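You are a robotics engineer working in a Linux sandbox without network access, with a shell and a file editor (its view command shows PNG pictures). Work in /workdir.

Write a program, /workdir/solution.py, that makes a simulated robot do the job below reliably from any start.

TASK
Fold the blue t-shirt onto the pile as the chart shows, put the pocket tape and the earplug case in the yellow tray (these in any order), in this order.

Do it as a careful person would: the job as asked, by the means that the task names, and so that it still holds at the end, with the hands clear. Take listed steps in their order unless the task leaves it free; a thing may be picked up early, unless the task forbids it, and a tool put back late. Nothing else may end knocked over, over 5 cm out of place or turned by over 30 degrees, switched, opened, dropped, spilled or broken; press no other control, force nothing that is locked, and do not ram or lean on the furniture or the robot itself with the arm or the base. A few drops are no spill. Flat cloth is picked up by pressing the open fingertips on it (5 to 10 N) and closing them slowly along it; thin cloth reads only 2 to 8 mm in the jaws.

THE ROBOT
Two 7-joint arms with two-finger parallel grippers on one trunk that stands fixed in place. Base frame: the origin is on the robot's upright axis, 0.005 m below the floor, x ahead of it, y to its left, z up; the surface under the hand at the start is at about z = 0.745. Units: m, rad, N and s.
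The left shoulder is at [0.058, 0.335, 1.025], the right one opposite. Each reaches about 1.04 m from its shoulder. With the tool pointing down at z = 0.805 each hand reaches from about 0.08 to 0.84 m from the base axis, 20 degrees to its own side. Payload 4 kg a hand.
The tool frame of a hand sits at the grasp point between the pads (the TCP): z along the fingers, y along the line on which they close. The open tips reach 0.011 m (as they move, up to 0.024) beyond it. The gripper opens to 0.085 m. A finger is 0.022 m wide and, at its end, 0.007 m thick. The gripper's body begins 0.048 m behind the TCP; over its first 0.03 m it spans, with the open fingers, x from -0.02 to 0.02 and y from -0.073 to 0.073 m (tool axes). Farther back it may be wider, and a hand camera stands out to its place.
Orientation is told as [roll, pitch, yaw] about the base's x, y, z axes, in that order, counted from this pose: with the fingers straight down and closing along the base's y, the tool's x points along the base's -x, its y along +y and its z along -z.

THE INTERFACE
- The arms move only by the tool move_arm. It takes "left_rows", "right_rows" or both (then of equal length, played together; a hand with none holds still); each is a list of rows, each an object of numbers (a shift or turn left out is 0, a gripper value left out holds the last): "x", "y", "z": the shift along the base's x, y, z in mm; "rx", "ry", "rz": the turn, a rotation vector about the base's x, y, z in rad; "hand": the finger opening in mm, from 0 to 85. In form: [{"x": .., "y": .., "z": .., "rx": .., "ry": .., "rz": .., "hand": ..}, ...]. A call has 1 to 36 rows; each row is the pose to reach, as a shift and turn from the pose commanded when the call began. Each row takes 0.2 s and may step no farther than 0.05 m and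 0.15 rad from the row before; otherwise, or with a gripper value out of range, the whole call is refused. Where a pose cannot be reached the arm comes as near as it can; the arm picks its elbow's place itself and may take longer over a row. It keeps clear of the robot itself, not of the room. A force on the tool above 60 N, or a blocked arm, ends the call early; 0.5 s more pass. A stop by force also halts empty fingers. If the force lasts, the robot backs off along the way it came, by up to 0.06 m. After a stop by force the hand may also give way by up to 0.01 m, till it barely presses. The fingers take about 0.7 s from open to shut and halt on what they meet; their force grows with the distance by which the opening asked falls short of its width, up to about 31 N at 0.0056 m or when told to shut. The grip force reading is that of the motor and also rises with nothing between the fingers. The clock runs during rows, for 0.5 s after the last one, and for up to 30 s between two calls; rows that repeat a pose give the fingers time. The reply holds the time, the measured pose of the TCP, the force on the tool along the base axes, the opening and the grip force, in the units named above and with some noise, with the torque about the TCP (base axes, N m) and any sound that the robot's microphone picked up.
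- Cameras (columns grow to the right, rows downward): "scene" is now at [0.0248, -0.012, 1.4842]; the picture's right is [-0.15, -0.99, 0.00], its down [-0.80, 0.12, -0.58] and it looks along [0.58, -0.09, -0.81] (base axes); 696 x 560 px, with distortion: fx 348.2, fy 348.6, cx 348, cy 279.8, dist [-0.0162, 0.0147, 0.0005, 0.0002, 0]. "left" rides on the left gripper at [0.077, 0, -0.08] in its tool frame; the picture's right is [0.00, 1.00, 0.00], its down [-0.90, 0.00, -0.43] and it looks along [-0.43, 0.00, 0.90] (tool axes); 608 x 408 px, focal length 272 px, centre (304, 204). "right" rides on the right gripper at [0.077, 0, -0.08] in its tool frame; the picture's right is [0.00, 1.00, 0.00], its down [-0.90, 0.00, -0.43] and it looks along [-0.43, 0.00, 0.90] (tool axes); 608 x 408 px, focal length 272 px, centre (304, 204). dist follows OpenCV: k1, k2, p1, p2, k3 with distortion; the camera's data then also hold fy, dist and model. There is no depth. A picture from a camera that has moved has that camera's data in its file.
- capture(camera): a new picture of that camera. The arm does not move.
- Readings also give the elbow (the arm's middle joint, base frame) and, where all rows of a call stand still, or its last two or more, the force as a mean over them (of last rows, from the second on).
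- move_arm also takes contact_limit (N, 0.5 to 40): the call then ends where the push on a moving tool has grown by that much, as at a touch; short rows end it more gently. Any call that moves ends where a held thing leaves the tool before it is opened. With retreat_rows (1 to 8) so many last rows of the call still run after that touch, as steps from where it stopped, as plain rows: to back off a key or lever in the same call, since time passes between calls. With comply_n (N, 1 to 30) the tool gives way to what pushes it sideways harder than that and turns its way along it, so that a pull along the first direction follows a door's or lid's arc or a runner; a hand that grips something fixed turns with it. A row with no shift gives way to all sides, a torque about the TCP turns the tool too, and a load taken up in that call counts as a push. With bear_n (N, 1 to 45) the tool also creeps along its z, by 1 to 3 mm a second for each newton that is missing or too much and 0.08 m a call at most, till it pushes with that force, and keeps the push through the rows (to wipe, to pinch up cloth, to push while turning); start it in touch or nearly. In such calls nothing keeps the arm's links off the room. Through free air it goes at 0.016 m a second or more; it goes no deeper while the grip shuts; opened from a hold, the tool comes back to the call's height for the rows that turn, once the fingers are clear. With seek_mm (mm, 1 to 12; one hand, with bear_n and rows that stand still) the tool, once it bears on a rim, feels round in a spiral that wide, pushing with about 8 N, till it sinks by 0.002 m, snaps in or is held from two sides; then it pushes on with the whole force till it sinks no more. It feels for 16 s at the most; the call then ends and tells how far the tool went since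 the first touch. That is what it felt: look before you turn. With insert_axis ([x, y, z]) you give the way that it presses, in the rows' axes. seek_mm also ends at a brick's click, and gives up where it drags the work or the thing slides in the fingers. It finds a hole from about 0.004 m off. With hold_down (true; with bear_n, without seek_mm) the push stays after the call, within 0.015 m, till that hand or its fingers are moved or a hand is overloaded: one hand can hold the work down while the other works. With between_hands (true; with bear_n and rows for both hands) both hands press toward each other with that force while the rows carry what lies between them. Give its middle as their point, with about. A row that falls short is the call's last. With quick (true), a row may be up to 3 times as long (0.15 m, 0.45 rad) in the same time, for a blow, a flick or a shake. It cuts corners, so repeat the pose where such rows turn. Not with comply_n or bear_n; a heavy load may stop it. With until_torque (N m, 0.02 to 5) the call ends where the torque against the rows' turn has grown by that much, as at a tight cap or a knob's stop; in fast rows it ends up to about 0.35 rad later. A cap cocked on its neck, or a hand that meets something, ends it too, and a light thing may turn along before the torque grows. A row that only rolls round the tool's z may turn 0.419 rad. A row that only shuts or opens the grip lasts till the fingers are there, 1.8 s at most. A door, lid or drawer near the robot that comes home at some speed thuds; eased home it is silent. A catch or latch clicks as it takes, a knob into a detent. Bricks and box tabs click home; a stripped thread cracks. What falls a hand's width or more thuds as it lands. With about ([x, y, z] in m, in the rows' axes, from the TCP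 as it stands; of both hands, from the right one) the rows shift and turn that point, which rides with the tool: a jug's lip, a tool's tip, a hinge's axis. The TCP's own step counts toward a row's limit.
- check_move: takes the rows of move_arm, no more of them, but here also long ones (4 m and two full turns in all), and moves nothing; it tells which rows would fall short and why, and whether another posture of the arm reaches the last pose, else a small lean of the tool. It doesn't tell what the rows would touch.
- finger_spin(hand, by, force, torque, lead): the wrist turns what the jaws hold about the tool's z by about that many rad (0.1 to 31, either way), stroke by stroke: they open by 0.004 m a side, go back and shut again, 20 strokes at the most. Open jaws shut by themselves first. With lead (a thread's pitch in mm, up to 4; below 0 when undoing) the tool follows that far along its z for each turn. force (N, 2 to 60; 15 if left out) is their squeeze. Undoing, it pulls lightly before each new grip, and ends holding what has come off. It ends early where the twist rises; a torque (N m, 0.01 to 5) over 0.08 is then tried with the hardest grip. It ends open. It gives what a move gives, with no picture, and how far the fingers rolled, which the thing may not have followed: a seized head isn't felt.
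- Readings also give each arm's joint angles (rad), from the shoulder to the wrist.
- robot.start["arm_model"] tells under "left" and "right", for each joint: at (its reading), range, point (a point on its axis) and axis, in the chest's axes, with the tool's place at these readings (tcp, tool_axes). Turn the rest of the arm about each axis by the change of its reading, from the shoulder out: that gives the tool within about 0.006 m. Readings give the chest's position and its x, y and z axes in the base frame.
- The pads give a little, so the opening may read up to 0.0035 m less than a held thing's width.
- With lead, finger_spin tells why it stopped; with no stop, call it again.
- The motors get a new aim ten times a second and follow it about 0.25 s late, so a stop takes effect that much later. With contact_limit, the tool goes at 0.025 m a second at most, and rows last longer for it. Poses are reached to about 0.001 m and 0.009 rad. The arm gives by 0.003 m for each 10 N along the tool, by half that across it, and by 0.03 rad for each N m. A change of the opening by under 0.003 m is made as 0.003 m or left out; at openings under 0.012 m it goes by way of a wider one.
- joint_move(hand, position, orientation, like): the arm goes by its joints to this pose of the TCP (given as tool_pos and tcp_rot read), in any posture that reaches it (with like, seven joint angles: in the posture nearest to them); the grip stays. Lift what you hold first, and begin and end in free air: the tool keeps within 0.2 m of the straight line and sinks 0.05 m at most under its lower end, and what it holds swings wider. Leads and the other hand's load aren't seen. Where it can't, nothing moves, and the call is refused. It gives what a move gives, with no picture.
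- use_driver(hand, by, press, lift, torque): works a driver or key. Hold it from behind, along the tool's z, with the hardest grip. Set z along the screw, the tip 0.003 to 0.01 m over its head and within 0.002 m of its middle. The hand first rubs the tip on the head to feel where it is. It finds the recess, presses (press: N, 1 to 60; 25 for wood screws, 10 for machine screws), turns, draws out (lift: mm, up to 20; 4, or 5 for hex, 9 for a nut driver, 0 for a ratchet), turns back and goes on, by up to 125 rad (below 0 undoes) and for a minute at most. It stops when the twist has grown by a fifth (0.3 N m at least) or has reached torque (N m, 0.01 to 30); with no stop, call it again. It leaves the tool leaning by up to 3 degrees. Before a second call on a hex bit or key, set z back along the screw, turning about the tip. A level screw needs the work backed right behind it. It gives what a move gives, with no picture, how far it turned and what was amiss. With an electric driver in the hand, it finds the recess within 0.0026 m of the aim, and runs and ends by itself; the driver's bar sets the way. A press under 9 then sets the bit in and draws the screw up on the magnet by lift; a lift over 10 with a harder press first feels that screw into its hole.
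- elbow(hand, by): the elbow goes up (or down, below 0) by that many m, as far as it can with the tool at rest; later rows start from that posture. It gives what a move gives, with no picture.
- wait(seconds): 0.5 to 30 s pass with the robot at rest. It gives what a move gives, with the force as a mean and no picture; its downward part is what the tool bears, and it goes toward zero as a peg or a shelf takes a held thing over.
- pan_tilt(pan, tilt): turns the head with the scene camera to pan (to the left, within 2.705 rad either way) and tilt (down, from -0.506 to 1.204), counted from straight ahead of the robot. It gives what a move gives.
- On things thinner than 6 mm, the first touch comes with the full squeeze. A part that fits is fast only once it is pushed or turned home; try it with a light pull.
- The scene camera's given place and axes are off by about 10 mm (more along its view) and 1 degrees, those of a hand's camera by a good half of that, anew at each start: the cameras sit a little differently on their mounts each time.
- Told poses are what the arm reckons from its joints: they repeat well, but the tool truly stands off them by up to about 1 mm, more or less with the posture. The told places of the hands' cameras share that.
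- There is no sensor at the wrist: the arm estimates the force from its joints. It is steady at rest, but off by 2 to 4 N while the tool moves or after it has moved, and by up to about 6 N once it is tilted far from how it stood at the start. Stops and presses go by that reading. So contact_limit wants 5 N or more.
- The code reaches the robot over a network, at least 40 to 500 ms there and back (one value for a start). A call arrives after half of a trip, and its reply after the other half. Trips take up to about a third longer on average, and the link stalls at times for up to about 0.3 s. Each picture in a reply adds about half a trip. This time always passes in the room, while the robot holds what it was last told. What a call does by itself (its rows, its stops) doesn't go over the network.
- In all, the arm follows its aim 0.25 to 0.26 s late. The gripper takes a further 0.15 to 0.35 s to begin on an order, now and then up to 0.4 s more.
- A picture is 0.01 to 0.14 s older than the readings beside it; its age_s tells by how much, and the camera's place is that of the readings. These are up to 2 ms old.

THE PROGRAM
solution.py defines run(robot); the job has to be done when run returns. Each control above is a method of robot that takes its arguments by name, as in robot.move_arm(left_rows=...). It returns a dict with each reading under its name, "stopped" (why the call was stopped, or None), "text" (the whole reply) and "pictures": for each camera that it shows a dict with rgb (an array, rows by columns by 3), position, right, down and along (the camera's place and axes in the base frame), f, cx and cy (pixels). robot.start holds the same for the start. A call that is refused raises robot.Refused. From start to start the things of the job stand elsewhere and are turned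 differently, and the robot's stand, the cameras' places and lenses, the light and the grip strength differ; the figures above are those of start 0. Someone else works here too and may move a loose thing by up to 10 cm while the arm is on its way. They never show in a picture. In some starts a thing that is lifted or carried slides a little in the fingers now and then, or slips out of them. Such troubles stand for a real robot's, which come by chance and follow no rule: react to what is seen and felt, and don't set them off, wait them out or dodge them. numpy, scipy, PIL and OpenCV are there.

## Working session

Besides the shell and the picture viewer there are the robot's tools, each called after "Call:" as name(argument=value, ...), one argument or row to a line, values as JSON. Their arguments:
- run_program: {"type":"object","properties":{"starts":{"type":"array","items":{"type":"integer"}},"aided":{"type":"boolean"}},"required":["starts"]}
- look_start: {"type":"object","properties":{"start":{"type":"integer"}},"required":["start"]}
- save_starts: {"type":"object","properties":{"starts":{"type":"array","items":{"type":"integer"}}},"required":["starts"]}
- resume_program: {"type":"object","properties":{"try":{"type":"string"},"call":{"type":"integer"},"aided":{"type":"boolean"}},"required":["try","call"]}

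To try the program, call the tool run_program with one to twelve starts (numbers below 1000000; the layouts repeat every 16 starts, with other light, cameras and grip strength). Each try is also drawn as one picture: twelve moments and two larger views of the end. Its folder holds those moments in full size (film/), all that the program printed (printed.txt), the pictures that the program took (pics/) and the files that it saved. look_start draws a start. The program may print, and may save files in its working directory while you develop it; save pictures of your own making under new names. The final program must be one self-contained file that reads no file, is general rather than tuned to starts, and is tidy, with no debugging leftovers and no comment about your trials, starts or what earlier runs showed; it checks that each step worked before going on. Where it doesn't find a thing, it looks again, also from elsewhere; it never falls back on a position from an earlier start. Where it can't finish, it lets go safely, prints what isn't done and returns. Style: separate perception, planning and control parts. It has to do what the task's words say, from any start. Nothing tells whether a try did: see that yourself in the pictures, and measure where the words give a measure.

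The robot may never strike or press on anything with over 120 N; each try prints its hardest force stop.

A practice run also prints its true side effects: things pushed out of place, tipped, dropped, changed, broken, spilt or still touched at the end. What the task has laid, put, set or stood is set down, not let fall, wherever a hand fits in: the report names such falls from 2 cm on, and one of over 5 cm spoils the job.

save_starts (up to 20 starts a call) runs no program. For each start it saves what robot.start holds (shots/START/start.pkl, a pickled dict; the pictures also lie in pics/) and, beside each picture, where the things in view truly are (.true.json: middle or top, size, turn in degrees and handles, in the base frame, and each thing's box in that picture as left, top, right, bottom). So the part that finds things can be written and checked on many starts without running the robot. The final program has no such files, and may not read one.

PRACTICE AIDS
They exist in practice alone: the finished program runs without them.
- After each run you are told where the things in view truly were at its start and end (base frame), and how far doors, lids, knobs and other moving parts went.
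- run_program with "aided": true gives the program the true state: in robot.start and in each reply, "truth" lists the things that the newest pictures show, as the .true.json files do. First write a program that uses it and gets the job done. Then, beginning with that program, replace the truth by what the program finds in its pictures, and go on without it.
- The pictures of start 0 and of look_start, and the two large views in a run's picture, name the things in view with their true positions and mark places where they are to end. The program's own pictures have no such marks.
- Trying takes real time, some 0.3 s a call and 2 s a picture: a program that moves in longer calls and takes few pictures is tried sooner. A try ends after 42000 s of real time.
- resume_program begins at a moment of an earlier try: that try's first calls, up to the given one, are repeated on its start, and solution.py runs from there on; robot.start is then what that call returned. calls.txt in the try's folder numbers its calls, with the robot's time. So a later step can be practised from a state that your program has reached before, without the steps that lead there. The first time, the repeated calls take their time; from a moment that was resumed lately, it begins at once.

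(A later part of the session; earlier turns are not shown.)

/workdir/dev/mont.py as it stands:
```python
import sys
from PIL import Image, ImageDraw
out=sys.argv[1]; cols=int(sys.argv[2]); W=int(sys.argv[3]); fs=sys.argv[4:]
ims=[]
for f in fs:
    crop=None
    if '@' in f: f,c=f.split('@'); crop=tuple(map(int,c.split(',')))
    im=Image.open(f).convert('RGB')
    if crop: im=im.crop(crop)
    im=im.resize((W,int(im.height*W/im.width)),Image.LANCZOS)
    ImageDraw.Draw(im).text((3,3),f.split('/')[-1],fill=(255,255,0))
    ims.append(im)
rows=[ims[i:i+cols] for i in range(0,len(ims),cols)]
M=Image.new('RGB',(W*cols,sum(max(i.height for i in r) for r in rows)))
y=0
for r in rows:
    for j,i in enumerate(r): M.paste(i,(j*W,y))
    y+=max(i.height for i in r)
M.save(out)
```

```bash
cd /workdir && cat src/e_scene.py src/f_job.py
```

```text
# ======================================================================================
# Looking about: where to hold the cameras, and what is known of the table
# ======================================================================================

PILE_GUESS = 0.04


class Scene:
    """The latest knowledge of the table and of the things on it."""

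    def __init__(self, arms):
        self.arms = arms
        self.ground = NOMINAL_GROUND
        self.table = self.shirt = self.pile = self.pile_top = self.pile_print = None
        self.boxes = {}

    def look(self, height, lean, **places):
        """Views from the named hands, each with its camera this high over its place."""
        self.arms.travel({h: viewing_pose(at_height(xy, self.ground + height), lean) for h, xy in places.items()})
        return [self.arms.view(hand) for hand in places]

    def wide_views(self):
        """Views of the table from one place after another."""
        for hand in HANDS:
            yield from self.look(0.48, 0.4, **{hand: self.arms.reach[hand].shoulder[:2] + vec(0.45, -0.1)})
        self.arms.rest(*HANDS)
        for pan in (0.3, -0.6, -0.15):
            self.arms.turn_head(pan)
            yield self.arms.view("scene")

    def search(self, name, find, views=()):
        """What `find` makes of the first view that shows it; after the given views it takes new ones."""
        for view in chain(views, self.wide_views()):
            found = find(view)
            if found is not None:
                return found
        raise Unfinished(f"the {name} is not to be seen")

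    def survey(self):
        """Finds the shirt, the table, the pile and the small things, and feels the two heights."""
        arms = self.arms
        for hand in HANDS:
            arms.swing_to(hand, arms.reach[hand].rest_pose())
        overview = arms.view("scene")
        rough = self.search("spread shirt", lambda view: find_flat_shirt(view, self.ground), [overview])
        if rough.up[1] < 0.7:
            raise Unfinished("the shirt does not lie with its collar to the left")
        self.feel_ground(rough)
        views = self.measure_table_and_shirt(rough)

        self.pile_top = self.ground + PILE_GUESS
        middle = self.search("pile", lambda view: find_pile_middle(view, self.pile_top, self.shirt), views[1:])
        pile = self.measure_pile(middle)
        self.pile_top = arms.feel_surface("right", pile.middle() - pile.up * 0.06, self.pile_top + 0.01)
        self.measure_pile(pile.middle())
        arms.rest("right")
        for thing in (TAPE, CASE, TRAY):
            self.locate(thing, [views[0], overview])

    def feel_ground(self, rough):
        """Touches the bare table between its front edge and the shirt's body."""
        for height, along in ((0.4, 0.2), (0.47, 0.1), (0.33, 0.25)):
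            view, = self.look(height, 0.2, right=rough.point(rough.bottom + along, rough.sides[0] - 0.075))
            edge = find_front_edge(view, self.ground, rough)
            if edge is not None:
                self.ground = self.arms.feel_surface("right", edge + rough.right * 0.06, self.ground)
                return
        raise Unfinished("the table's edge is not to be seen")

    def measure_table_and_shirt(self, rough):
        """Measures both from four views; gives the two that were taken over the front edge."""
        middle = rough.middle()
        ends = {"left": middle + rough.up * 0.24, "right": middle - rough.up * 0.22}
        for height, back in ((0.46, 0.3), (0.5, 0.36), (0.42, 0.25)):
            near = self.look(height, 0.3, **{h: ends[h] - vec(back, 0) for h in HANDS})
            far = self.look(0.44, 0.75, **{h: ends[h] - vec(0.04, 0) for h in HANDS})
            self.shirt = Garment(self.cloth_outline(near + far, self.ground + PLY, middle))
            self.table = find_table(*near, self.ground, self.shirt)
            if self.table:
                return near
        raise Unfinished("the table's corner is not to be seen")

    def cloth_outline(self, views, height, inside, radius=0.6, cell=0.002):
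        """The outline of the cloth at or nearest to a point."""
        outlines = [o for o in find_outlines(views, is_blue, height, inside, radius, cell) if area(o) > 0.002]
        if not outlines:
            raise Unfinished("there is no cloth where it should lie")
        return min(outlines, key=lambda outline: distance_to(outline, inside))

    def measure_shirt(self, middle, plies):
        """Measures the shirt from above, and also from farther out if it reaches out of sight."""
        up, height, views = self.shirt.up, self.ground + plies * PLY * 0.7, []
        for lean in (0.3, 0.7):
            views += self.look(0.46, lean, left=middle + up * 0.2, right=middle - up * 0.2 - vec(0.04, 0))
            self.shirt = Garment(self.cloth_outline(views, height, middle), up)
            if in_sight(views, self.shirt.outline + vec(0.01, 0), height):
                break
        return self.shirt

    def measure_pile(self, middle, plies=0):
        """The outline and the print of the pile, with so many plies of the shirt on it."""
        views = self.look(0.5, 0.4, right=middle - vec(0.05, 0))
        outline = self.cloth_outline(views, self.pile_top + (plies - 2) * PLY, middle, 0.35, 0.0015)
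        self.pile = Garment(outline, self.pile.up if self.pile else self.table.away)
        self.pile_print = find_print(views[0], self.pile, self.pile_top + 1.5 * plies * PLY)
        return self.pile

    def close_outline(self, hand, place, plies):
        """The cloth's outline round a place, as the hand that hovers there sees it."""
        return self.cloth_outline([self.arms.view(hand)], self.ground + plies * PLY * 0.7, place, 0.12, 0.0007)

    def refit(self, hand, bite):
        return bite.fitted(self.close_outline(hand, (bite.anchor + bite.corner) / 2, bite.plies), 0.05)

    def locate(self, thing, views=()):
        """Looks at a thing from above, and searches for it if it is not where it was."""
        def find_roughly(view):
            return find_thing(view, thing, self.ground, self.table.point(0.35, 0.3), 0.45, tolerance=0.6)
        for tolerance in (0.25, 0.25, 0.6, 0.6):
            guess = self.boxes.pop(thing, None) or self.search(thing.name, find_roughly, views)
            view, = self.look(0.3, 0.2, left=guess.middle)
            box, views = find_thing(view, thing, self.ground, guess.middle, 0.25, tolerance), ()
            if box:
                self.boxes[thing] = box
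                if np.linalg.norm(box.middle - guess.middle) < 0.05:
                    return box
        raise Unfinished(f"the {thing.name} is not to be seen")

    def footprints(self, without):
        """What stands in a thing's way: the other small things and the tray's walls."""
        shapes = (walls_of(box) if t == TRAY else [box.corners()] for t, box in self.boxes.items() if t != without)
        return list(chain(*shapes))

    def lane(self):
        """From how far to how far behind the front edge the folded shirt is to lie."""
        front = max(0.015, 0.355 - self.table.point(0, 0.7)[0])
        return front, front + self.pile.width


# ======================================================================================
# The job: each step looks, plans, acts and checks
# ======================================================================================

class TrayWork:
    """Handles the tray and the two small things, with the left hand."""

    def __init__(self, arms, scene):
        self.arms, self.scene, self.reach = arms, scene, arms.reach["left"]
        self.tray_home = None

    def make_room(self):
        """Sets the tray and the small things behind the lane in which the shirt is folded."""
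        scene, table = self.scene, self.scene.table
        behind = scene.lane()[1] + 0.065
        self.slide_tray(table.point(behind + 0.15, 0.085), [hull(scene.shirt.outline)])
        for thing in sorted((TAPE, CASE), key=lambda t: -table.from_front(scene.boxes[t].middle)):
            self.park(thing, behind)

    def park(self, thing, from_front):
        scene, table = self.scene, self.scene.table
        for _ in range(5):
            closing = self.pick_up(thing)
            spot = parking_place(scene.boxes[thing], closing, table, from_front, scene.footprints(thing))
            self.put_down(thing, spot.middle, table.away, 0.0)
            if np.linalg.norm(scene.locate(thing).middle - spot.middle) < 0.015:
                return
        raise Unfinished(f"the {thing.name} could not be set aside")

    def fill_tray(self):
        """Brings the tray back to its place and lays the two things in it, one at each end."""
        scene = self.scene
        self.arms.rest("right")
        if self.tray_home is not None:
            scene.locate(TAPE)
            scene.locate(CASE)
            self.slide_tray(self.tray_home)
        for _ in range(8):
            tray = scene.locate(TRAY)
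            move = next_for_tray(tray, {t: scene.locate(t) for t in (TAPE, CASE)})
            if move is None:
                return
            thing, place = move
            self.pick_up(thing)
            self.put_down(thing, place, left_of(tray.along), TRAY_FLOOR)
        raise Unfinished(f"the {thing.name} does not come to lie in the tray")

    def pick_up(self, thing):
        """Grips a thing where it lies; gives the line along which the fingers closed."""
        arms, scene = self.arms, self.scene
        for play, tolerance in ((0.02, 0.008), (0.02, 0.008), (0.012, 0.012), (0.02, 0.025), (0.008, 0.025)):
            box = scene.locate(thing)
            closing, size = choose_closing(box, scene.footprints(thing))
            grip = thing_grip(self.reach, box, closing, play, scene.boxes[TRAY], scene.ground)
            arms.travel({"left": grip.moved(up=0.05, opening=OPEN)})
            close = find_thing(arms.view("left"), thing, scene.ground, box.middle, 0.1, tolerance=0.6)
            if not close or np.linalg.norm(close.middle - box.middle) > tolerance:
                continue
            grip = grip.moved(closing * ((close.middle - box.middle) @ closing))
            if not arms.follow({"left": [grip.moved(up=0.04), grip]}, step=0.005, contact_limit=8):
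                # A finger stands on the tray's rim; a thing that leans on it can be taken above it.
                arms.follow({"left": [arms.pose["left"].moved(up=0.006)]})
            arms.set_opening("left", max(0.0, size - 0.014))
            if arms.width("left") > size - 0.011:
                return closing
            arms.set_opening("left", grip.opening)
        raise Unfinished(f"the {thing.name} could not be gripped")

    def put_down(self, thing, place, closing, floor):
        """Carries the held thing low to a place and sets it down; if that is blocked, back where it was."""
        arms = self.arms
        start, opening = arms.pose["left"], arms.width("left") + 0.014
        end = replace(start, tip=at_height(place, start.tip[2] + floor),
                      heading=self.reach.heading_along(place, left_of(closing)))
        carried = start.tip[2] + TRAY.height + 0.009
        for goal in (end, start):
            path = [replace(pose, tip=at_height(pose.tip, carried)) for pose in (arms.pose["left"], goal)]
            if not arms.follow({"left": path}, step=0.03):
                break
            arms.touch_down("left", goal.moved(up=min(0.0, self.scene.ground + GRIP_HEIGHT - start.tip[2]) - 0.002))
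            if arms.tip("left")[2] < goal.tip[2] + 0.014:
                break
        arms.set_opening("left", opening)
        self.scene.boxes[thing] = replace(self.scene.boxes[thing], middle=arms.tip("left")[:2])

    def slide_tray(self, target, cloth=()):
        """Slides the tray by its wall to a place, round the other things."""
        arms, scene = self.arms, self.scene
        for _ in range(6):
            tray = scene.locate(TRAY)
            if np.linalg.norm(tray.middle - target) < 0.012:
                return
            route = sliding_route(tray, target, scene.table, [*scene.footprints(TRAY), *cloth])
            grip = tray_grip(self.reach, tray, route, scene.ground)
            arms.travel({"left": grip.moved(up=0.03)})
            if not arms.follow({"left": [grip]}, step=0.005, contact_limit=8):
                continue
            arms.set_opening("left", 0.0)
            if TRAY_WALL / 3 < arms.width("left") < TRAY_WALL * 2:
                if self.tray_home is None:
                    self.tray_home = tray.middle
                held = arms.pose["left"]
                path = [held.moved(place - tray.middle, 0.002) for place in [tray.middle] + route]
                arms.follow({"left": path + [held.moved(target - tray.middle)]}, step=0.02)
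                scene.boxes[TRAY] = replace(tray, middle=tray.middle + (arms.tip("left") - held.tip)[:2])
            arms.set_opening("left", grip.opening)
        raise Unfinished("the tray could not be moved")


class ShirtWork:
    """Folds the shirt as the chart shows and turns it over onto the pile, with both hands."""

    def __init__(self, arms, scene):
        self.arms, self.scene = arms, scene
        self.pile_home = None

    def fold_near_side(self):
        """The near side goes in; on the way the shirt is drawn toward the robot, into the lane."""
        scene, flat = self.scene, self.scene.shirt
        remaining = flat.sides[1] - (flat.neck() + flat.sides.mean()) / 2 + scene.pile.width / 2 - SAG

        def prepare():
            shirt = scene.shirt
            ends = np.array([shirt.point(along, shirt.sides[1] - remaining) for along in (shirt.bottom, shirt.top)])
            return scene.table.from_front(ends).min() - scene.lane()[0]
        self.fold(NEAR_FOLD, remaining, prepare)

    def fold_far_side(self):
        def prepare():
            self.slide_shirt(margin=0.135, leftmost=0.29, plies=1)
            return 0.0
        self.fold(FAR_FOLD, self.scene.pile.width + 0.004, prepare)

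    def fold_hem_up(self):
        """The shirt goes left for the left hand to reach its hem, then right for the right one to reach its collar."""
        scene, strip = self.scene, self.scene.shirt

        def prepare():
            self.slide_shirt(margin=0.003, leftmost=0.39, plies=2)
            return way_into_reach(self.arms.reach["right"], scene.shirt)
        self.fold(HEM_FOLD, strip.top - (strip.bottom + strip.shoulders() - HEM_SETBACK) / 2, prepare)

    def fold(self, fold, remaining, prepare):
        """Folds an edge in till so much of the shirt remains; a corner left behind is fetched again.

        `prepare` brings the edge within reach and tells how far to draw the shirt by it."""
        scene, edge = self.scene, fold.edge
        for _ in range(5):
            hands = hands_needed(scene.shirt, edge, remaining)
            if not hands:
                if abs(scene.shirt.edge(*edge.outward) - crease_of(scene.shirt, edge, remaining)) > 0.04:
                    break
                return
            draw = max(0.0, prepare()) if len(hands) == 2 else 0.0
            shirt = scene.shirt
            normal, crease = shirt.point(*edge.outward), crease_of(shirt, edge, remaining) + draw
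            self.carry_over(fold, hands, normal, crease, normal * draw)
            middle = shirt.middle() + normal * (crease - remaining / 2 - shirt.middle() @ normal)
            scene.measure_shirt(middle, 2 * edge.plies)
        raise Unfinished(f"the {edge.name} could not be folded")

    def carry_over(self, fold, hands, normal, crease, draw):
        """One try at taking an edge, drawing the shirt by it and laying it beyond the crease."""
        arms = self.arms
        bites, starts = self.pinch(fold.edge, hands)
        if not bites:
            return
        heights = {h: self.scene.ground + fold.landing_plies[h] * PLY for h in hands}
        paths = {h: fold_path(arms.reach[h], starts[h].moved(draw), normal, crease, heights[h] + PLY, fold)
                 for h in hands}
        if not self.lift(bites, starts, {h: paths[h][fold.drawn_at] for h in hands}, draw):
            return
        paths = {h: path[fold.drawn_at + 1:] for h, path in paths.items()}
        if fold.edge is HEM:
            arms.move({h: path[:-3] for h, path in paths.items()}, step=0.04)
            shifts = self.aim_hem({h: mirrored(bites[h].corner + draw, normal) + 2 * crease * normal for h in hands})
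            paths = {h: [pose.moved(shifts[h]) for pose in path[-4:]] for h, path in paths.items()}
        arms.move(paths, step=0.04)
        self.release(bites, {h: mirrored(bites[h].outward, normal) for h in hands}, heights)

    def aim_hem(self, planned):
        """Looks at the shoulders past the carried hem; tells how far each of its corners has to shift."""
        shirt, wanted = self.scene.shirt, dict(planned)
        for hand, corner in planned.items():
            expected = corner + shirt.up * HEM_SETBACK
            outline = self.scene.close_outline(hand, corner, 2)
            shoulder = corner_near(outline, expected, shirt.point(0.7, HEM.corners[hand][1]), 0.05)
            if shoulder is not None:
                wanted[hand] = corner + shoulder - expected
        return landing_corrections(planned, wanted, shirt.up)

    def pinch(self, edge, hands):
        """Takes the corners of an edge; gives the bites and the poses in which they shut, or nothing."""
        arms, scene = self.arms, self.scene
        wanted = {h: choose_bite(arms.reach[h], scene.shirt, edge, h, scene.ground) for h in hands}
        above = {h: wanted[h].open_pose(arms.reach[h], scene.ground).moved(up=0.06, opening=OPEN) for h in hands}
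        if edge.crossed_arms and len(hands) == 2:
            arms.travel({"right": above["right"]}, WIDE_SWIVEL)
            arms.travel({"left": above["left"]})
        else:
            arms.travel(above)
        held, starts, missed = {}, {}, []
        for depth in edge.depths:
            if missed:
                self.lay_back({h: held.pop(h) for h in missed}, starts)
                arms.move({h: [above[h]] for h in missed})
            bites = {h: scene.refit(h, replace(wanted[h], depth=depth)) for h in hands if h not in held}
            poses = {h: bite and bite.open_pose(arms.reach[h], scene.ground) for h, bite in bites.items()}
            if not all(poses.values()):
                break
            starts.update(self.scoop(bites, poses))
            held.update(bites)
            missed = [h for h, bite in bites.items() if not bite.fills(arms.width(h))]
            if not missed:
                return held, starts
        if held:
            self.lay_back(held, starts)
        return None, None

    def scoop(self, bites, poses):
        """Presses the open fingertips down, shuts them along the table and lifts a little."""
        arms = self.arms
        arms.move({h: [pose.moved(up=up) for up in (0.04, 0.02, 0.01, 0.0)] for h, pose in poses.items()})
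        arms.press(bites, 7)
        arms.move({h: bite.closing_path(arms.pose[h]) for h, bite in bites.items()}, bear_n=7)
        shut = {hand: arms.pose[hand] for hand in bites}
        arms.squeeze(bites)
        arms.follow({h: [pose.moved(up=0.015)] for h, pose in shut.items()}, step=0.008)
        arms.squeeze(bites)
        return shut

    def lift(self, bites, starts, goals, draw):
        """Raises the gripped edge and draws the shirt along; if a corner slips, lays it back and tells so."""
        arms = self.arms
        arrived = arms.follow({h: [goal.moved(-draw), goal] for h, goal in goals.items()}, step=0.035)
        if arrived and all(bite.fills(arms.width(h) * 1.4) for h, bite in bites.items()):
            return True
        hand = next(iter(bites))
        share = np.clip((arms.tip(hand) - starts[hand].tip)[:2] @ draw / (draw @ draw + 1e-9), 0, 1)
        self.lay_back(bites, {h: start.moved(draw * share) for h, start in starts.items()})
        return False

    def lay_back(self, bites, starts):
        self.arms.move({h: [starts[h].moved(up=bite.plies * PLY)] for h, bite in bites.items()}, step=0.02)
        self.release(bites, {h: bite.outward for h, bite in bites.items()},
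                     {h: self.scene.ground + STROKE_HEIGHT[bite.plies] for h, bite in bites.items()})

    def release(self, bites, directions, heights):
        arms = self.arms
        arms.open_hands({h: RELEASE_OPENING[bite.plies] for h, bite in bites.items()})
        arms.move({h: smoothing_path(arms.reach[h], arms.pose[h], directions[h], bite, heights[h])
                   for h, bite in bites.items()}, step=0.02)

    def slide_shirt(self, margin, leftmost, plies):
        """Draws the shirt left by its collar till that is at y = `leftmost`, or `margin` from the table's end."""
        scene, table = self.scene, self.scene.table
        for tolerance in (0.015, 0.02, 0.03, 0.04):
            shirt = scene.shirt
            distance = min(table.from_left(shirt.collar()) - margin, leftmost - shirt.collar()[1])
            if distance < tolerance:
                return
            spot = shirt.point(shirt.top - 0.045, (shirt.neck() + centroid(shirt.outline) @ shirt.right) / 2)
            self.arms.drag("left", spot, scene.ground + PLY, table.left * distance, 0.06, force=6)
            scene.measure_shirt(shirt.middle() + table.left * distance, plies)
        raise Unfinished("the shirt does not slide")

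    def bring_shoulders_into_reach(self):
        """Draws the folded shirt to the right by its crease, if the right hand could only take it at a slant."""
        arms, scene, shirt = self.arms, self.scene, self.scene.shirt
        distance = way_into_reach(arms.reach["right"], shirt)
        if distance > 0.03:
            shift = -scene.table.left * distance
            arms.drag("right", shirt.bottom_middle() + shirt.up * 0.06, scene.ground + 4 * PLY, shift, OPEN, force=6)
            scene.measure_shirt(shirt.middle() + shift, 4)

    def draw_pile_near(self):
        """Slides the pile next to the folded shirt, where both hands reach it."""
        scene, table = self.scene, self.scene.table
        self.bring_shoulders_into_reach()
        self.arms.rest("left")
        self.pile_home = pile = scene.measure_pile(scene.pile.middle())
        beside, front = table.from_left(scene.shirt.outline).max() + 0.045, max(0.01, scene.lane()[0] - 0.025)
        for tolerance in (0.025, 0.025, 0.035, 0.05):
            shift = table.left * (table.from_left(pile.outline).min() - beside)
            shift -= table.away * (table.from_front(pile.outline).min() - front)
            if np.linalg.norm(shift) < tolerance:
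                return
            self.arms.drag("right", pile.middle() + unit(shift) * 0.07, scene.pile_top + 0.002, shift, OPEN, force=8)
            pile = scene.measure_pile(pile.middle() + shift)
        raise Unfinished("the pile does not slide")

    def turn_onto_pile(self):
        """Lifts the shirt by its shoulders, lays it print up on the pile and strokes the shoulders flat."""
        arms, scene, pile = self.arms, self.scene, self.scene.pile
        landing = crease_landing(scene.shirt, pile)
        for _ in range(5):
            bites, starts = self.pinch(SHOULDERS, HANDS)
            if bites:
                paths = {h: turn_over_path(starts[h], scene.shirt, landing, pile.up, scene.pile_top) for h in HANDS}
                if self.lift(bites, starts, {h: paths[h][0] for h in HANDS}, np.zeros(2)):
                    arms.move({h: paths[h][1:] for h in HANDS}, step=0.035)
                    self.release(bites, dict.fromkeys(HANDS, pile.up), dict.fromkeys(HANDS, scene.pile_top + 7 * PLY))
                    self.smooth_stack()
                    return self.check_stack()
            scene.measure_shirt(scene.shirt.middle(), 4)
            self.bring_shoulders_into_reach()
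        raise Unfinished("the folded shirt could not be lifted")

    def smooth_stack(self):
        arms, scene = self.arms, self.scene
        arms.rest("left")
        for plan in (brushing_path, patting_path):
            start, *path = plan(arms.reach["right"], scene.pile, scene.pile_top)
            arms.travel({"right": start})
            arms.follow({"right": path}, step=0.012)

    def check_stack(self):
        """The shirt has to add next to nothing to the pile's outline and to show its print where the pile did."""
        scene = self.scene
        pile, pile_print = scene.pile, scene.pile_print
        if overhang(scene.measure_pile(pile.middle(), 4), pile) > 0.025:
            raise Unfinished("the shirt does not lie square on the pile")
        if pile_print is not None:
            if scene.pile_print is None or np.linalg.norm(scene.pile_print - pile_print) > 0.035:
                raise Unfinished("the shirt does not show its print as the pile does")

    def push_pile_back(self):
        """Pushes the pile to where it stood, stretch by stretch, looking at it after each."""
        arms, scene, home = self.arms, self.scene, self.pile_home
        if home is None:
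            return
        arms.rest("left")
        middle = scene.pile.middle()
        for tolerance in (0.02,) * 5 + (0.03, 0.04, 0.04):
            pile = scene.measure_pile(middle, 4)
            if np.linalg.norm(home.middle() - pile.middle()) < tolerance and pile.up @ home.up > np.cos(0.4):
                return
            (start, *push), pushed = plan_push(arms.reach["right"], pile, home, scene.ground)
            arms.travel({"right": start.moved(up=0.08)})
            if arms.follow({"right": [start]}, step=0.005, contact_limit=8):
                arms.follow({"right": push}, step=0.018)
                middle = pushed
        raise Unfinished("the pile is not back in its place")


def attempt(aim, steps, arms, scene):
    """Runs steps in turn; if one fails, sets down what is held and says what is not done."""
    try:
        for step in steps:
            step()
        return True
    except (Unfinished, arms.robot.Refused) as trouble:
        print(f"Not done: {aim}: {trouble}.")
        arms.let_go(scene.ground)
        return False


def run(robot):
    arms = Arms(robot)
    scene = Scene(arms)
    tray, shirt = TrayWork(arms, scene), ShirtWork(arms, scene)
    folding = [tray.make_room, shirt.fold_near_side, shirt.fold_far_side, shirt.fold_hem_up,
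               shirt.draw_pile_near, shirt.turn_onto_pile]
    if attempt("folding the shirt and filling the tray", [scene.survey], arms, scene):
        attempt("folding the shirt onto the pile", folding, arms, scene)
        attempt("putting the pile back", [shirt.push_pile_back], arms, scene)
        attempt("putting the tape and the case in the tray", [tray.fill_tray], arms, scene)
    attempt("taking the hands clear", [lambda: arms.rest(*HANDS)], arms, scene)
```

```bash
cd /workdir && python3 dev/mont.py /tmp/a.png 2 700 runs/070_start137/pics/000_scene.png runs/070_start137/pics/005_scene.png runs/070_start137/pics/007_left.png runs/070_start137/pics/009_right.png
```

```text
(no output)
```

View /tmp/a.png

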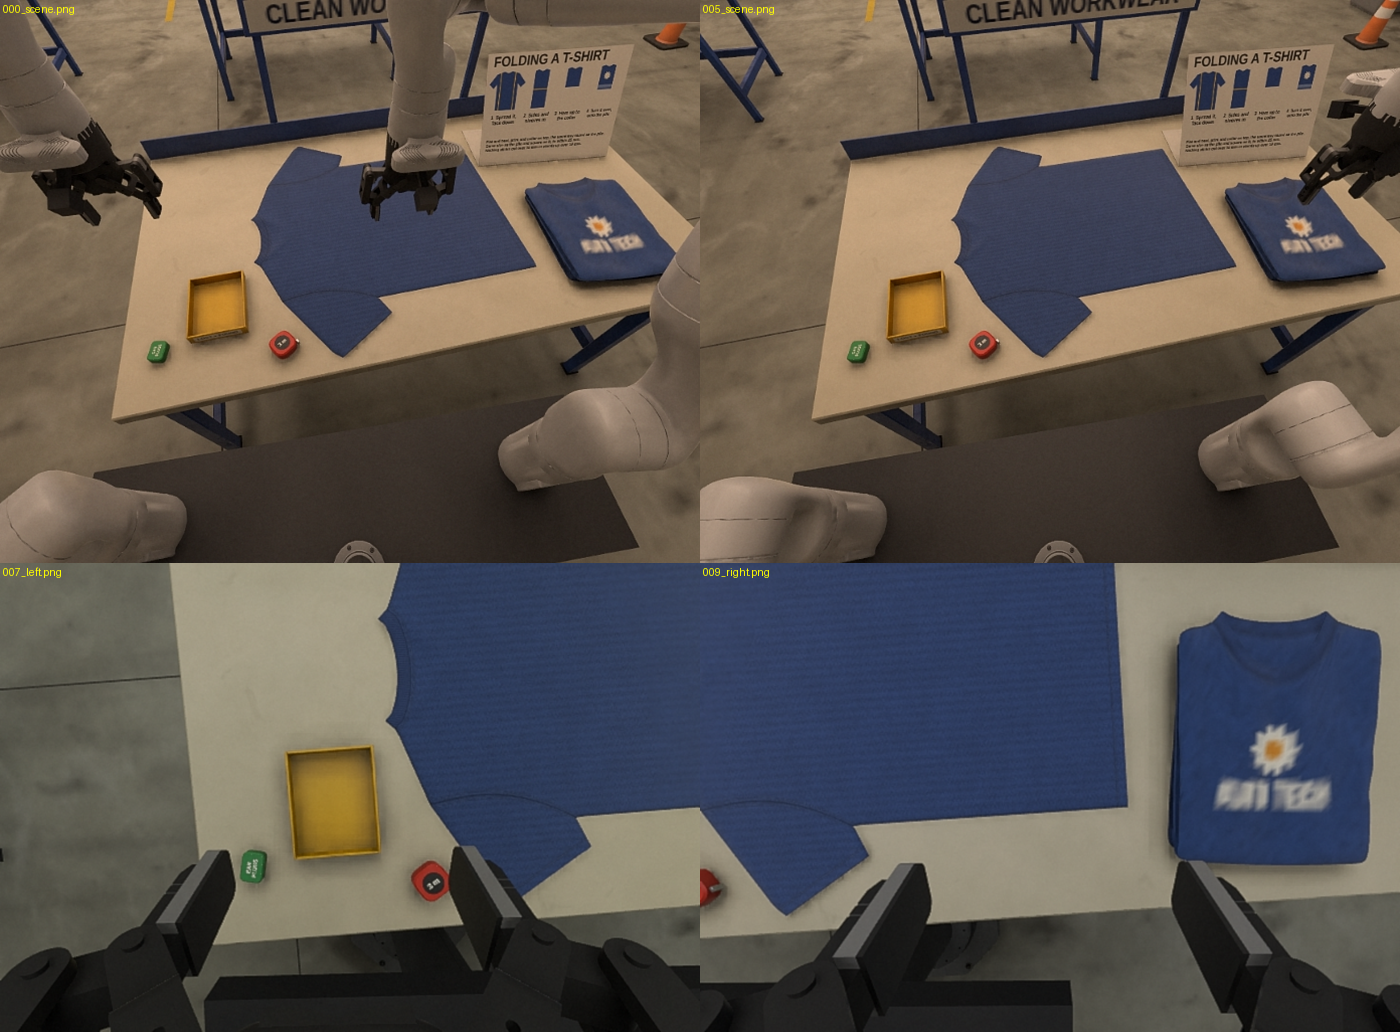

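```bash
cd /workdir && cat src/d_control.py && cat dev/lib.py && ls shots | head -50 && ls runs | wc -l
```

```text
# ======================================================================================
# Control: moving the hands, touching and looking
# ======================================================================================

POINTING_DOWN = np.diag([-1.0, 1.0, -1.0])
ROWS_PER_CALL = 36
SWIVEL, WIDE_SWIVEL = 0.6, 1.4
CLEAR_HEIGHT = NOMINAL_GROUND + 0.105


class Arms:
    """Drives the robot through poses and keeps its latest readings."""

    def __init__(self, robot):
        self.robot = robot
        self.reading = start = robot.start
        self.reach = {h: Reach(start["arm_model"][h], vec(*start["chest position"])) for h in HANDS}
        self.mount = {h: find_mount(start["pictures"][h]) for h in HANDS}
        self.pose = {h: Pose(self.tip(h), bearing(self.frame(h)[1][:, 0])) for h in HANDS}

    def frame(self, hand):
        axes = Rotation.from_euler("xyz", self.reading[hand + "_tcp_rot"]).as_matrix() @ POINTING_DOWN
        return vec(*self.reading[hand + "_tool_pos"]), axes

    def tip(self, hand):
        tcp, axes = self.frame(hand)
        return tcp + axes[:, 2] * TIP_BEYOND_TCP

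    def width(self, hand):
        return self.reading[hand + "_width"]

    def view(self, camera):
        return View(self.robot.capture(camera=camera)["pictures"][camera], self.mount.get(camera))

    def turn_head(self, pan):
        self.reading = self.robot.pan_tilt(pan=pan, tilt=0.95)

    def swing_to(self, hand, pose, swivel=SWIVEL):
        """Goes by the joints to a pose in free air; tells whether there was a way."""
        reach = self.reach[hand]
        tcp, axes = reach.tool_frame(pose)
        angles = Rotation.from_matrix(axes @ POINTING_DOWN).as_euler("xyz")
        try:
            self.reading = self.robot.joint_move(hand=hand, position=tcp.tolist(), orientation=angles.tolist(),
                                                 like=reach.posture(pose, swivel).tolist())
        except self.robot.Refused:
            return False
        self.pose[hand] = replace(pose, tip=self.tip(hand), opening=self.pose[hand].opening)
        return not self.reading["stopped"]

    def posture_error(self, hand, swivel):
        wanted = self.reach[hand].posture(self.pose[hand], swivel)
        return np.abs(wanted - self.reading[hand + "_joint angles"]).max()

    def play(self, rows, **options):
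        """Runs rows of poses till a call stops or falls short; gives the rows that are left."""
        while rows:
            part, hands = rows[:ROWS_PER_CALL], list(rows[0])
            shifts = {hand + "_rows": [self.row(hand, poses[hand]) for poses in part] for hand in hands}
            self.reading = self.robot.move_arm(**shifts, **options)
            misses = [max(np.linalg.norm(poses[h].tip - self.tip(h)) for h in hands) for poses in part]
            arrived = not self.reading["stopped"] and misses[-1] < (0.03 if "bear_n" in options else 0.012)
            reached = len(part) - 1 - (0 if arrived else int(np.argmin(misses[::-1])))
            self.pose.update({hand: replace(part[reached][hand], tip=self.tip(hand)) for hand in hands})
            if not arrived:
                return rows[reached:]
            rows = rows[ROWS_PER_CALL:]
        return []

    def follow(self, paths, step=0.045, **options):
        """Moves hands together through their poses; tells whether they got to the end."""
        return not self.play(self.subdivided(paths, step), **options)

    def move(self, paths, step=0.045, **options):
        """Moves hands to the end of their paths, even if one loses what it holds on the way."""
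        rows = self.subdivided(paths, step)
        for _ in range(3):
            rows = self.play(rows, **options)
            if not rows:
                return
            if "left the tool" not in (self.reading["stopped"] or ""):
                break
        raise Unfinished(f"a move fell short ({self.reading['stopped'] or 'out of reach'})")

    def subdivided(self, paths, step):
        """The paths cut into rows that neither step nor turn too far."""
        rows, last = [], {hand: self.pose[hand] for hand in paths}
        for goals in zip(*paths.values()):
            goals = {hand: self.unwound(hand, last[hand], goal) for hand, goal in zip(paths, goals)}
            count = 1
            while True:
                part = [{h: last[h].blend(goals[h], k / count) for h in paths} for k in range(count + 1)]
                stride = max(self.stride(h, [poses[h] for poses in part], step) for h in paths)
                if stride <= 1:
                    break
                count = max(count + 1, int(count * stride))
            rows, last = rows + part[1:], goals
        return rows

    def unwound(self, hand, last, goal):
        """The goal with its heading counted on from the last one, not passing the wrist's stop."""
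        swing = wrap(goal.heading - last.heading)
        if abs(swing) > 1.2:
            before, after = (self.reach[hand].bearing_of(pose.tip) for pose in (last, goal))
            swing = after + wrap(goal.heading - after) - before - wrap(last.heading - before)
        return replace(goal, heading=last.heading + swing)

    def stride(self, hand, poses, step):
        frames = [self.reach[hand].tool_frame(pose) for pose in poses]
        return max(max(np.linalg.norm(b[0] - a[0]) / step, np.linalg.norm(turn_between(a[1], b[1])) / 0.125)
                   for a, b in zip(frames, frames[1:]))

    def row(self, hand, pose):
        (tcp, axes), (goal, goal_axes) = self.frame(hand), self.reach[hand].tool_frame(pose)
        values = [*(goal - tcp) * 1000, *turn_between(axes, goal_axes), pose.opening * 1000]
        return dict(zip(("x", "y", "z", "rx", "ry", "rz", "hand"), map(float, values)))

    def travel(self, goals, swivel=SWIVEL):
        """Takes empty hands to their goals, over all that is on the table and with the elbows outward."""
        def raised(pose):
            return pose.moved(up=max(0.0, CLEAR_HEIGHT - pose.tip[2]))
        arrived = self.follow({h: [raised(self.pose[h]), raised(goal)] for h, goal in goals.items()})
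        astray = [h for h in goals if not arrived or self.posture_error(h, swivel) > 0.6]
        for _ in range(2):
            astray = [h for h in astray if not self.swing_to(h, raised(goals[h]), swivel)]
        for hand in astray:
            if not arrived or self.posture_error(hand, swivel) > 1.5:
                self.start_afresh(hand, raised(goals[hand]), swivel)
        if not arrived or any(goal.tip[2] < CLEAR_HEIGHT for goal in goals.values()):
            self.move({hand: [raised(goal), goal] for hand, goal in goals.items()})

    def start_afresh(self, hand, goal, swivel):
        """Unwinds a twisted arm at its rest pose and comes from there."""
        rest = self.reach[hand].rest_pose()
        self.follow({hand: [rest]})
        self.swing_to(hand, rest)
        self.follow({hand: [goal]})
        self.swing_to(hand, goal, swivel)

    def rest(self, *hands):
        self.travel({hand: self.reach[hand].rest_pose() for hand in hands})

    def touch_down(self, hand, goal):
        """Goes gently down to a pose; gives the height of a touch on the way, once it is felt twice."""
        touched = np.inf
        while not self.follow({hand: [goal]}, step=0.004, contact_limit=6):
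            if touched - self.tip(hand)[2] < 0.003:
                return touched
            touched = self.tip(hand)[2]
        return None

    def feel_surface(self, hand, spot, expected):
        """The height of the surface at a spot, felt with the shut fingertips."""
        start = Pose(at_height(spot, expected + 0.04), 0.0, 0.0)
        self.travel({hand: start})
        height = self.touch_down(hand, start.moved(up=-0.085))
        if height is None:
            raise Unfinished("there is no surface where one was seen")
        return height

    def press(self, hands, force):
        """Bears down with the fingertips till what is under them gives no more."""
        for _ in range(4):
            before = {hand: self.pose[hand] for hand in hands}
            self.move({hand: [pose] * 3 for hand, pose in before.items()}, bear_n=force)
            if all(pose.tip[2] - self.tip(hand)[2] < 0.0035 for hand, pose in before.items()):
                return

    def drag(self, hand, spot, height, shift, opening, force):
        """Slides cloth along by pressing two fingertips on it."""
        reach = self.reach[hand]
        pose = Pose(at_height(spot, height), reach.heading_along(spot, shift), opening)
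        self.travel({hand: reach.resting(pose, height + 0.002)})
        self.press([hand], force)
        self.move({hand: [self.pose[hand].moved(shift)]}, step=0.018, bear_n=force)

    def squeeze(self, hands):
        """Shuts the fingers anew till they grip hard: on soft cloth they may halt early."""
        for eased in (0.0035, 0.0065, 0.0035):
            weak = [hand for hand in hands if self.reading[hand + "_grip_force"] < 15]
            if weak:
                self.follow({h: [replace(self.pose[h], opening=gap) for gap in (eased, 0.0)] for h in weak})

    def set_opening(self, hand, opening):
        self.follow({hand: [replace(self.pose[hand], opening=opening)] * 2})

    def open_hands(self, openings):
        """Opens the fingers and waits till they are there."""
        for _ in range(3):
            self.follow({hand: [replace(self.pose[hand], opening=gap)] * 2 for hand, gap in openings.items()})
            if all(self.width(hand) > gap - 0.004 for hand, gap in openings.items()):
                return
        raise Unfinished("the fingers do not open")

    def let_go(self, ground):
        """Lowers what the hands hold till it rests, and opens them."""
        hands = [h for h in HANDS if self.reading[h + "_grip_force"] > 3 and self.width(h) > LEAST_GRIP[1]]
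        if hands:
            lowered = {h: [self.reach[h].resting(self.pose[h], ground + 0.005)] for h in hands}
            self.follow(lowered, step=0.01, contact_limit=6)
        for hand in hands:
            self.set_opening(hand, min(OPEN, self.width(hand) + 0.025))


import sys,glob,types,pickle,json,os,re
from PIL import Image
_m=types.ModuleType('sol'); sys.modules['sol']=_m
exec(''.join(open(f).read() for f in sorted(glob.glob('/workdir/src/*.py'))),_m.__dict__)
exec('class Job: pass',_m.__dict__)
globals().update({k:v for k,v in _m.__dict__.items() if not k.startswith('__')})
np.set_printoptions(precision=3,suppress=True,linewidth=170)
def state(run,i=None):
    fs=sorted(glob.glob(f'/workdir/runs/{run}/state{i or "*"}_*.pkl'),key=lambda f:int(re.search(r'state(\d+)',f)[1]))
    return pickle.load(open(fs[-1],'rb'))
def view(run,n,job):
    f=glob.glob(f'/workdir/runs/{run}/v{n:03d}_*.jpg')[0]; p=pickle.load(open(f'/workdir/runs/{run}/v{n:03d}.pkl','rb'))
    p['rgb']=np.array(Image.open(f)); return View(p,job.arms.mount.get(f[:-4].split('_')[-1]))
def topview(v,z,mid,r,cell=0.001,lines=()):
    s=np.arange(r,-r,-cell); g=at_height(np.stack(np.meshgrid(s,s,indexing='ij'),-1)+mid,z)
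    im=v.colours(g)[0].astype(np.uint8).copy()
    for pts,col in lines: cv2.polylines(im,[np.round(((mid+r-pts)/cell)[:,::-1]).astype(np.int32)],True,col,1)
    return im
def save(ims,cols,f='/tmp/a.png'):
    while len(ims)%cols: ims.append(ims[0]*0)
    Image.fromarray(np.vstack([np.hstack(ims[i:i+cols]) for i in range(0,len(ims),cols)])).save(f)
def sweep(views,mid,z0,r=0.22,cell=0.0012,lo=-0.01,hi=0.065,dz=0.0015,win=15):
    s=np.arange(r,-r,-cell); xy=np.stack(np.meshgrid(s,s,indexing='ij'),-1)+mid
    zs=np.arange(lo,hi,dz); costs=[]
    for z in zs:
        g=at_height(xy,z0+z); L=[];W=[]
        for v in views:
            c,seen=v.colours(g); l=np.log(c.sum(-1)+20); L.append(np.clip(l-cv2.GaussianBlur(l,(0,0),4),-0.06,0.06)); W.append(seen.astype(np.float32))
        L=np.array(L);W=np.array(W); n=W.sum(0); m=(L*W).sum(0)/np.maximum(n,1)
        costs.append(cv2.GaussianBlur((((L-m)**2)*W).sum(0)+1e-5,(0,0),win/2.5)/cv2.GaussianBlur((L*L*W).sum(0)*np.maximum(n-1,0)/np.maximum(n,1)+1e-5,(0,0),win/2.5))
    H=zs[np.argmin(costs,0)]
    rgb=views[0].colours(np.dstack([xy,z0+H]))[0]
    return H,rgb,np.min(costs,0)
def heat(H,rgb,txt=''):
    im=cv2.applyColorMap(np.clip(H/0.05*255,0,255).astype(np.uint8),cv2.COLORMAP_TURBO)[...,::-1].copy()
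    blue=is_blue(*np.moveaxis(rgb,-1,0)); im[~blue]=0
    inner=ndimage.binary_erosion(ndimage.binary_fill_holes(blue),iterations=6)
    cv2.putText(im,txt+' med %.0f p99 %.0f'%(np.median(H[inner])*1e3,np.percentile(H[inner],99)*1e3),(3,15),0,0.5,(255,255,255))
    return im
def scans(run,job):
    out=[]
    for m in re.finditer(r'SCAN (\d+) \[\s*(\S+)\s+(\S+?)\s*\] (\S+)',open(f'/workdir/runs/{run}/log.txt').read()):
        vs=[view(run,int(f.split('/v')[-1][:3]),job) for f in sorted(glob.glob(f'/workdir/runs/{run}/v*_h{m[1]}_*.jpg'))]
        mid=vec(float(m[2]),float(m[3])); H,rgb,c=sweep(vs,mid,float(m[4])); out.append((topview(vs[0],float(m[4])+0.02,mid,0.22,0.0012),heat(H,rgb,run[4:]+' '+m[1])))
    return out
0
1
10
11
12
13
14
15
16
17
18
19
2
20
21
22
23
24
25
26
27
28
29
3
30
31
32
33
34
35
4
5
6
7
8
9
288
```

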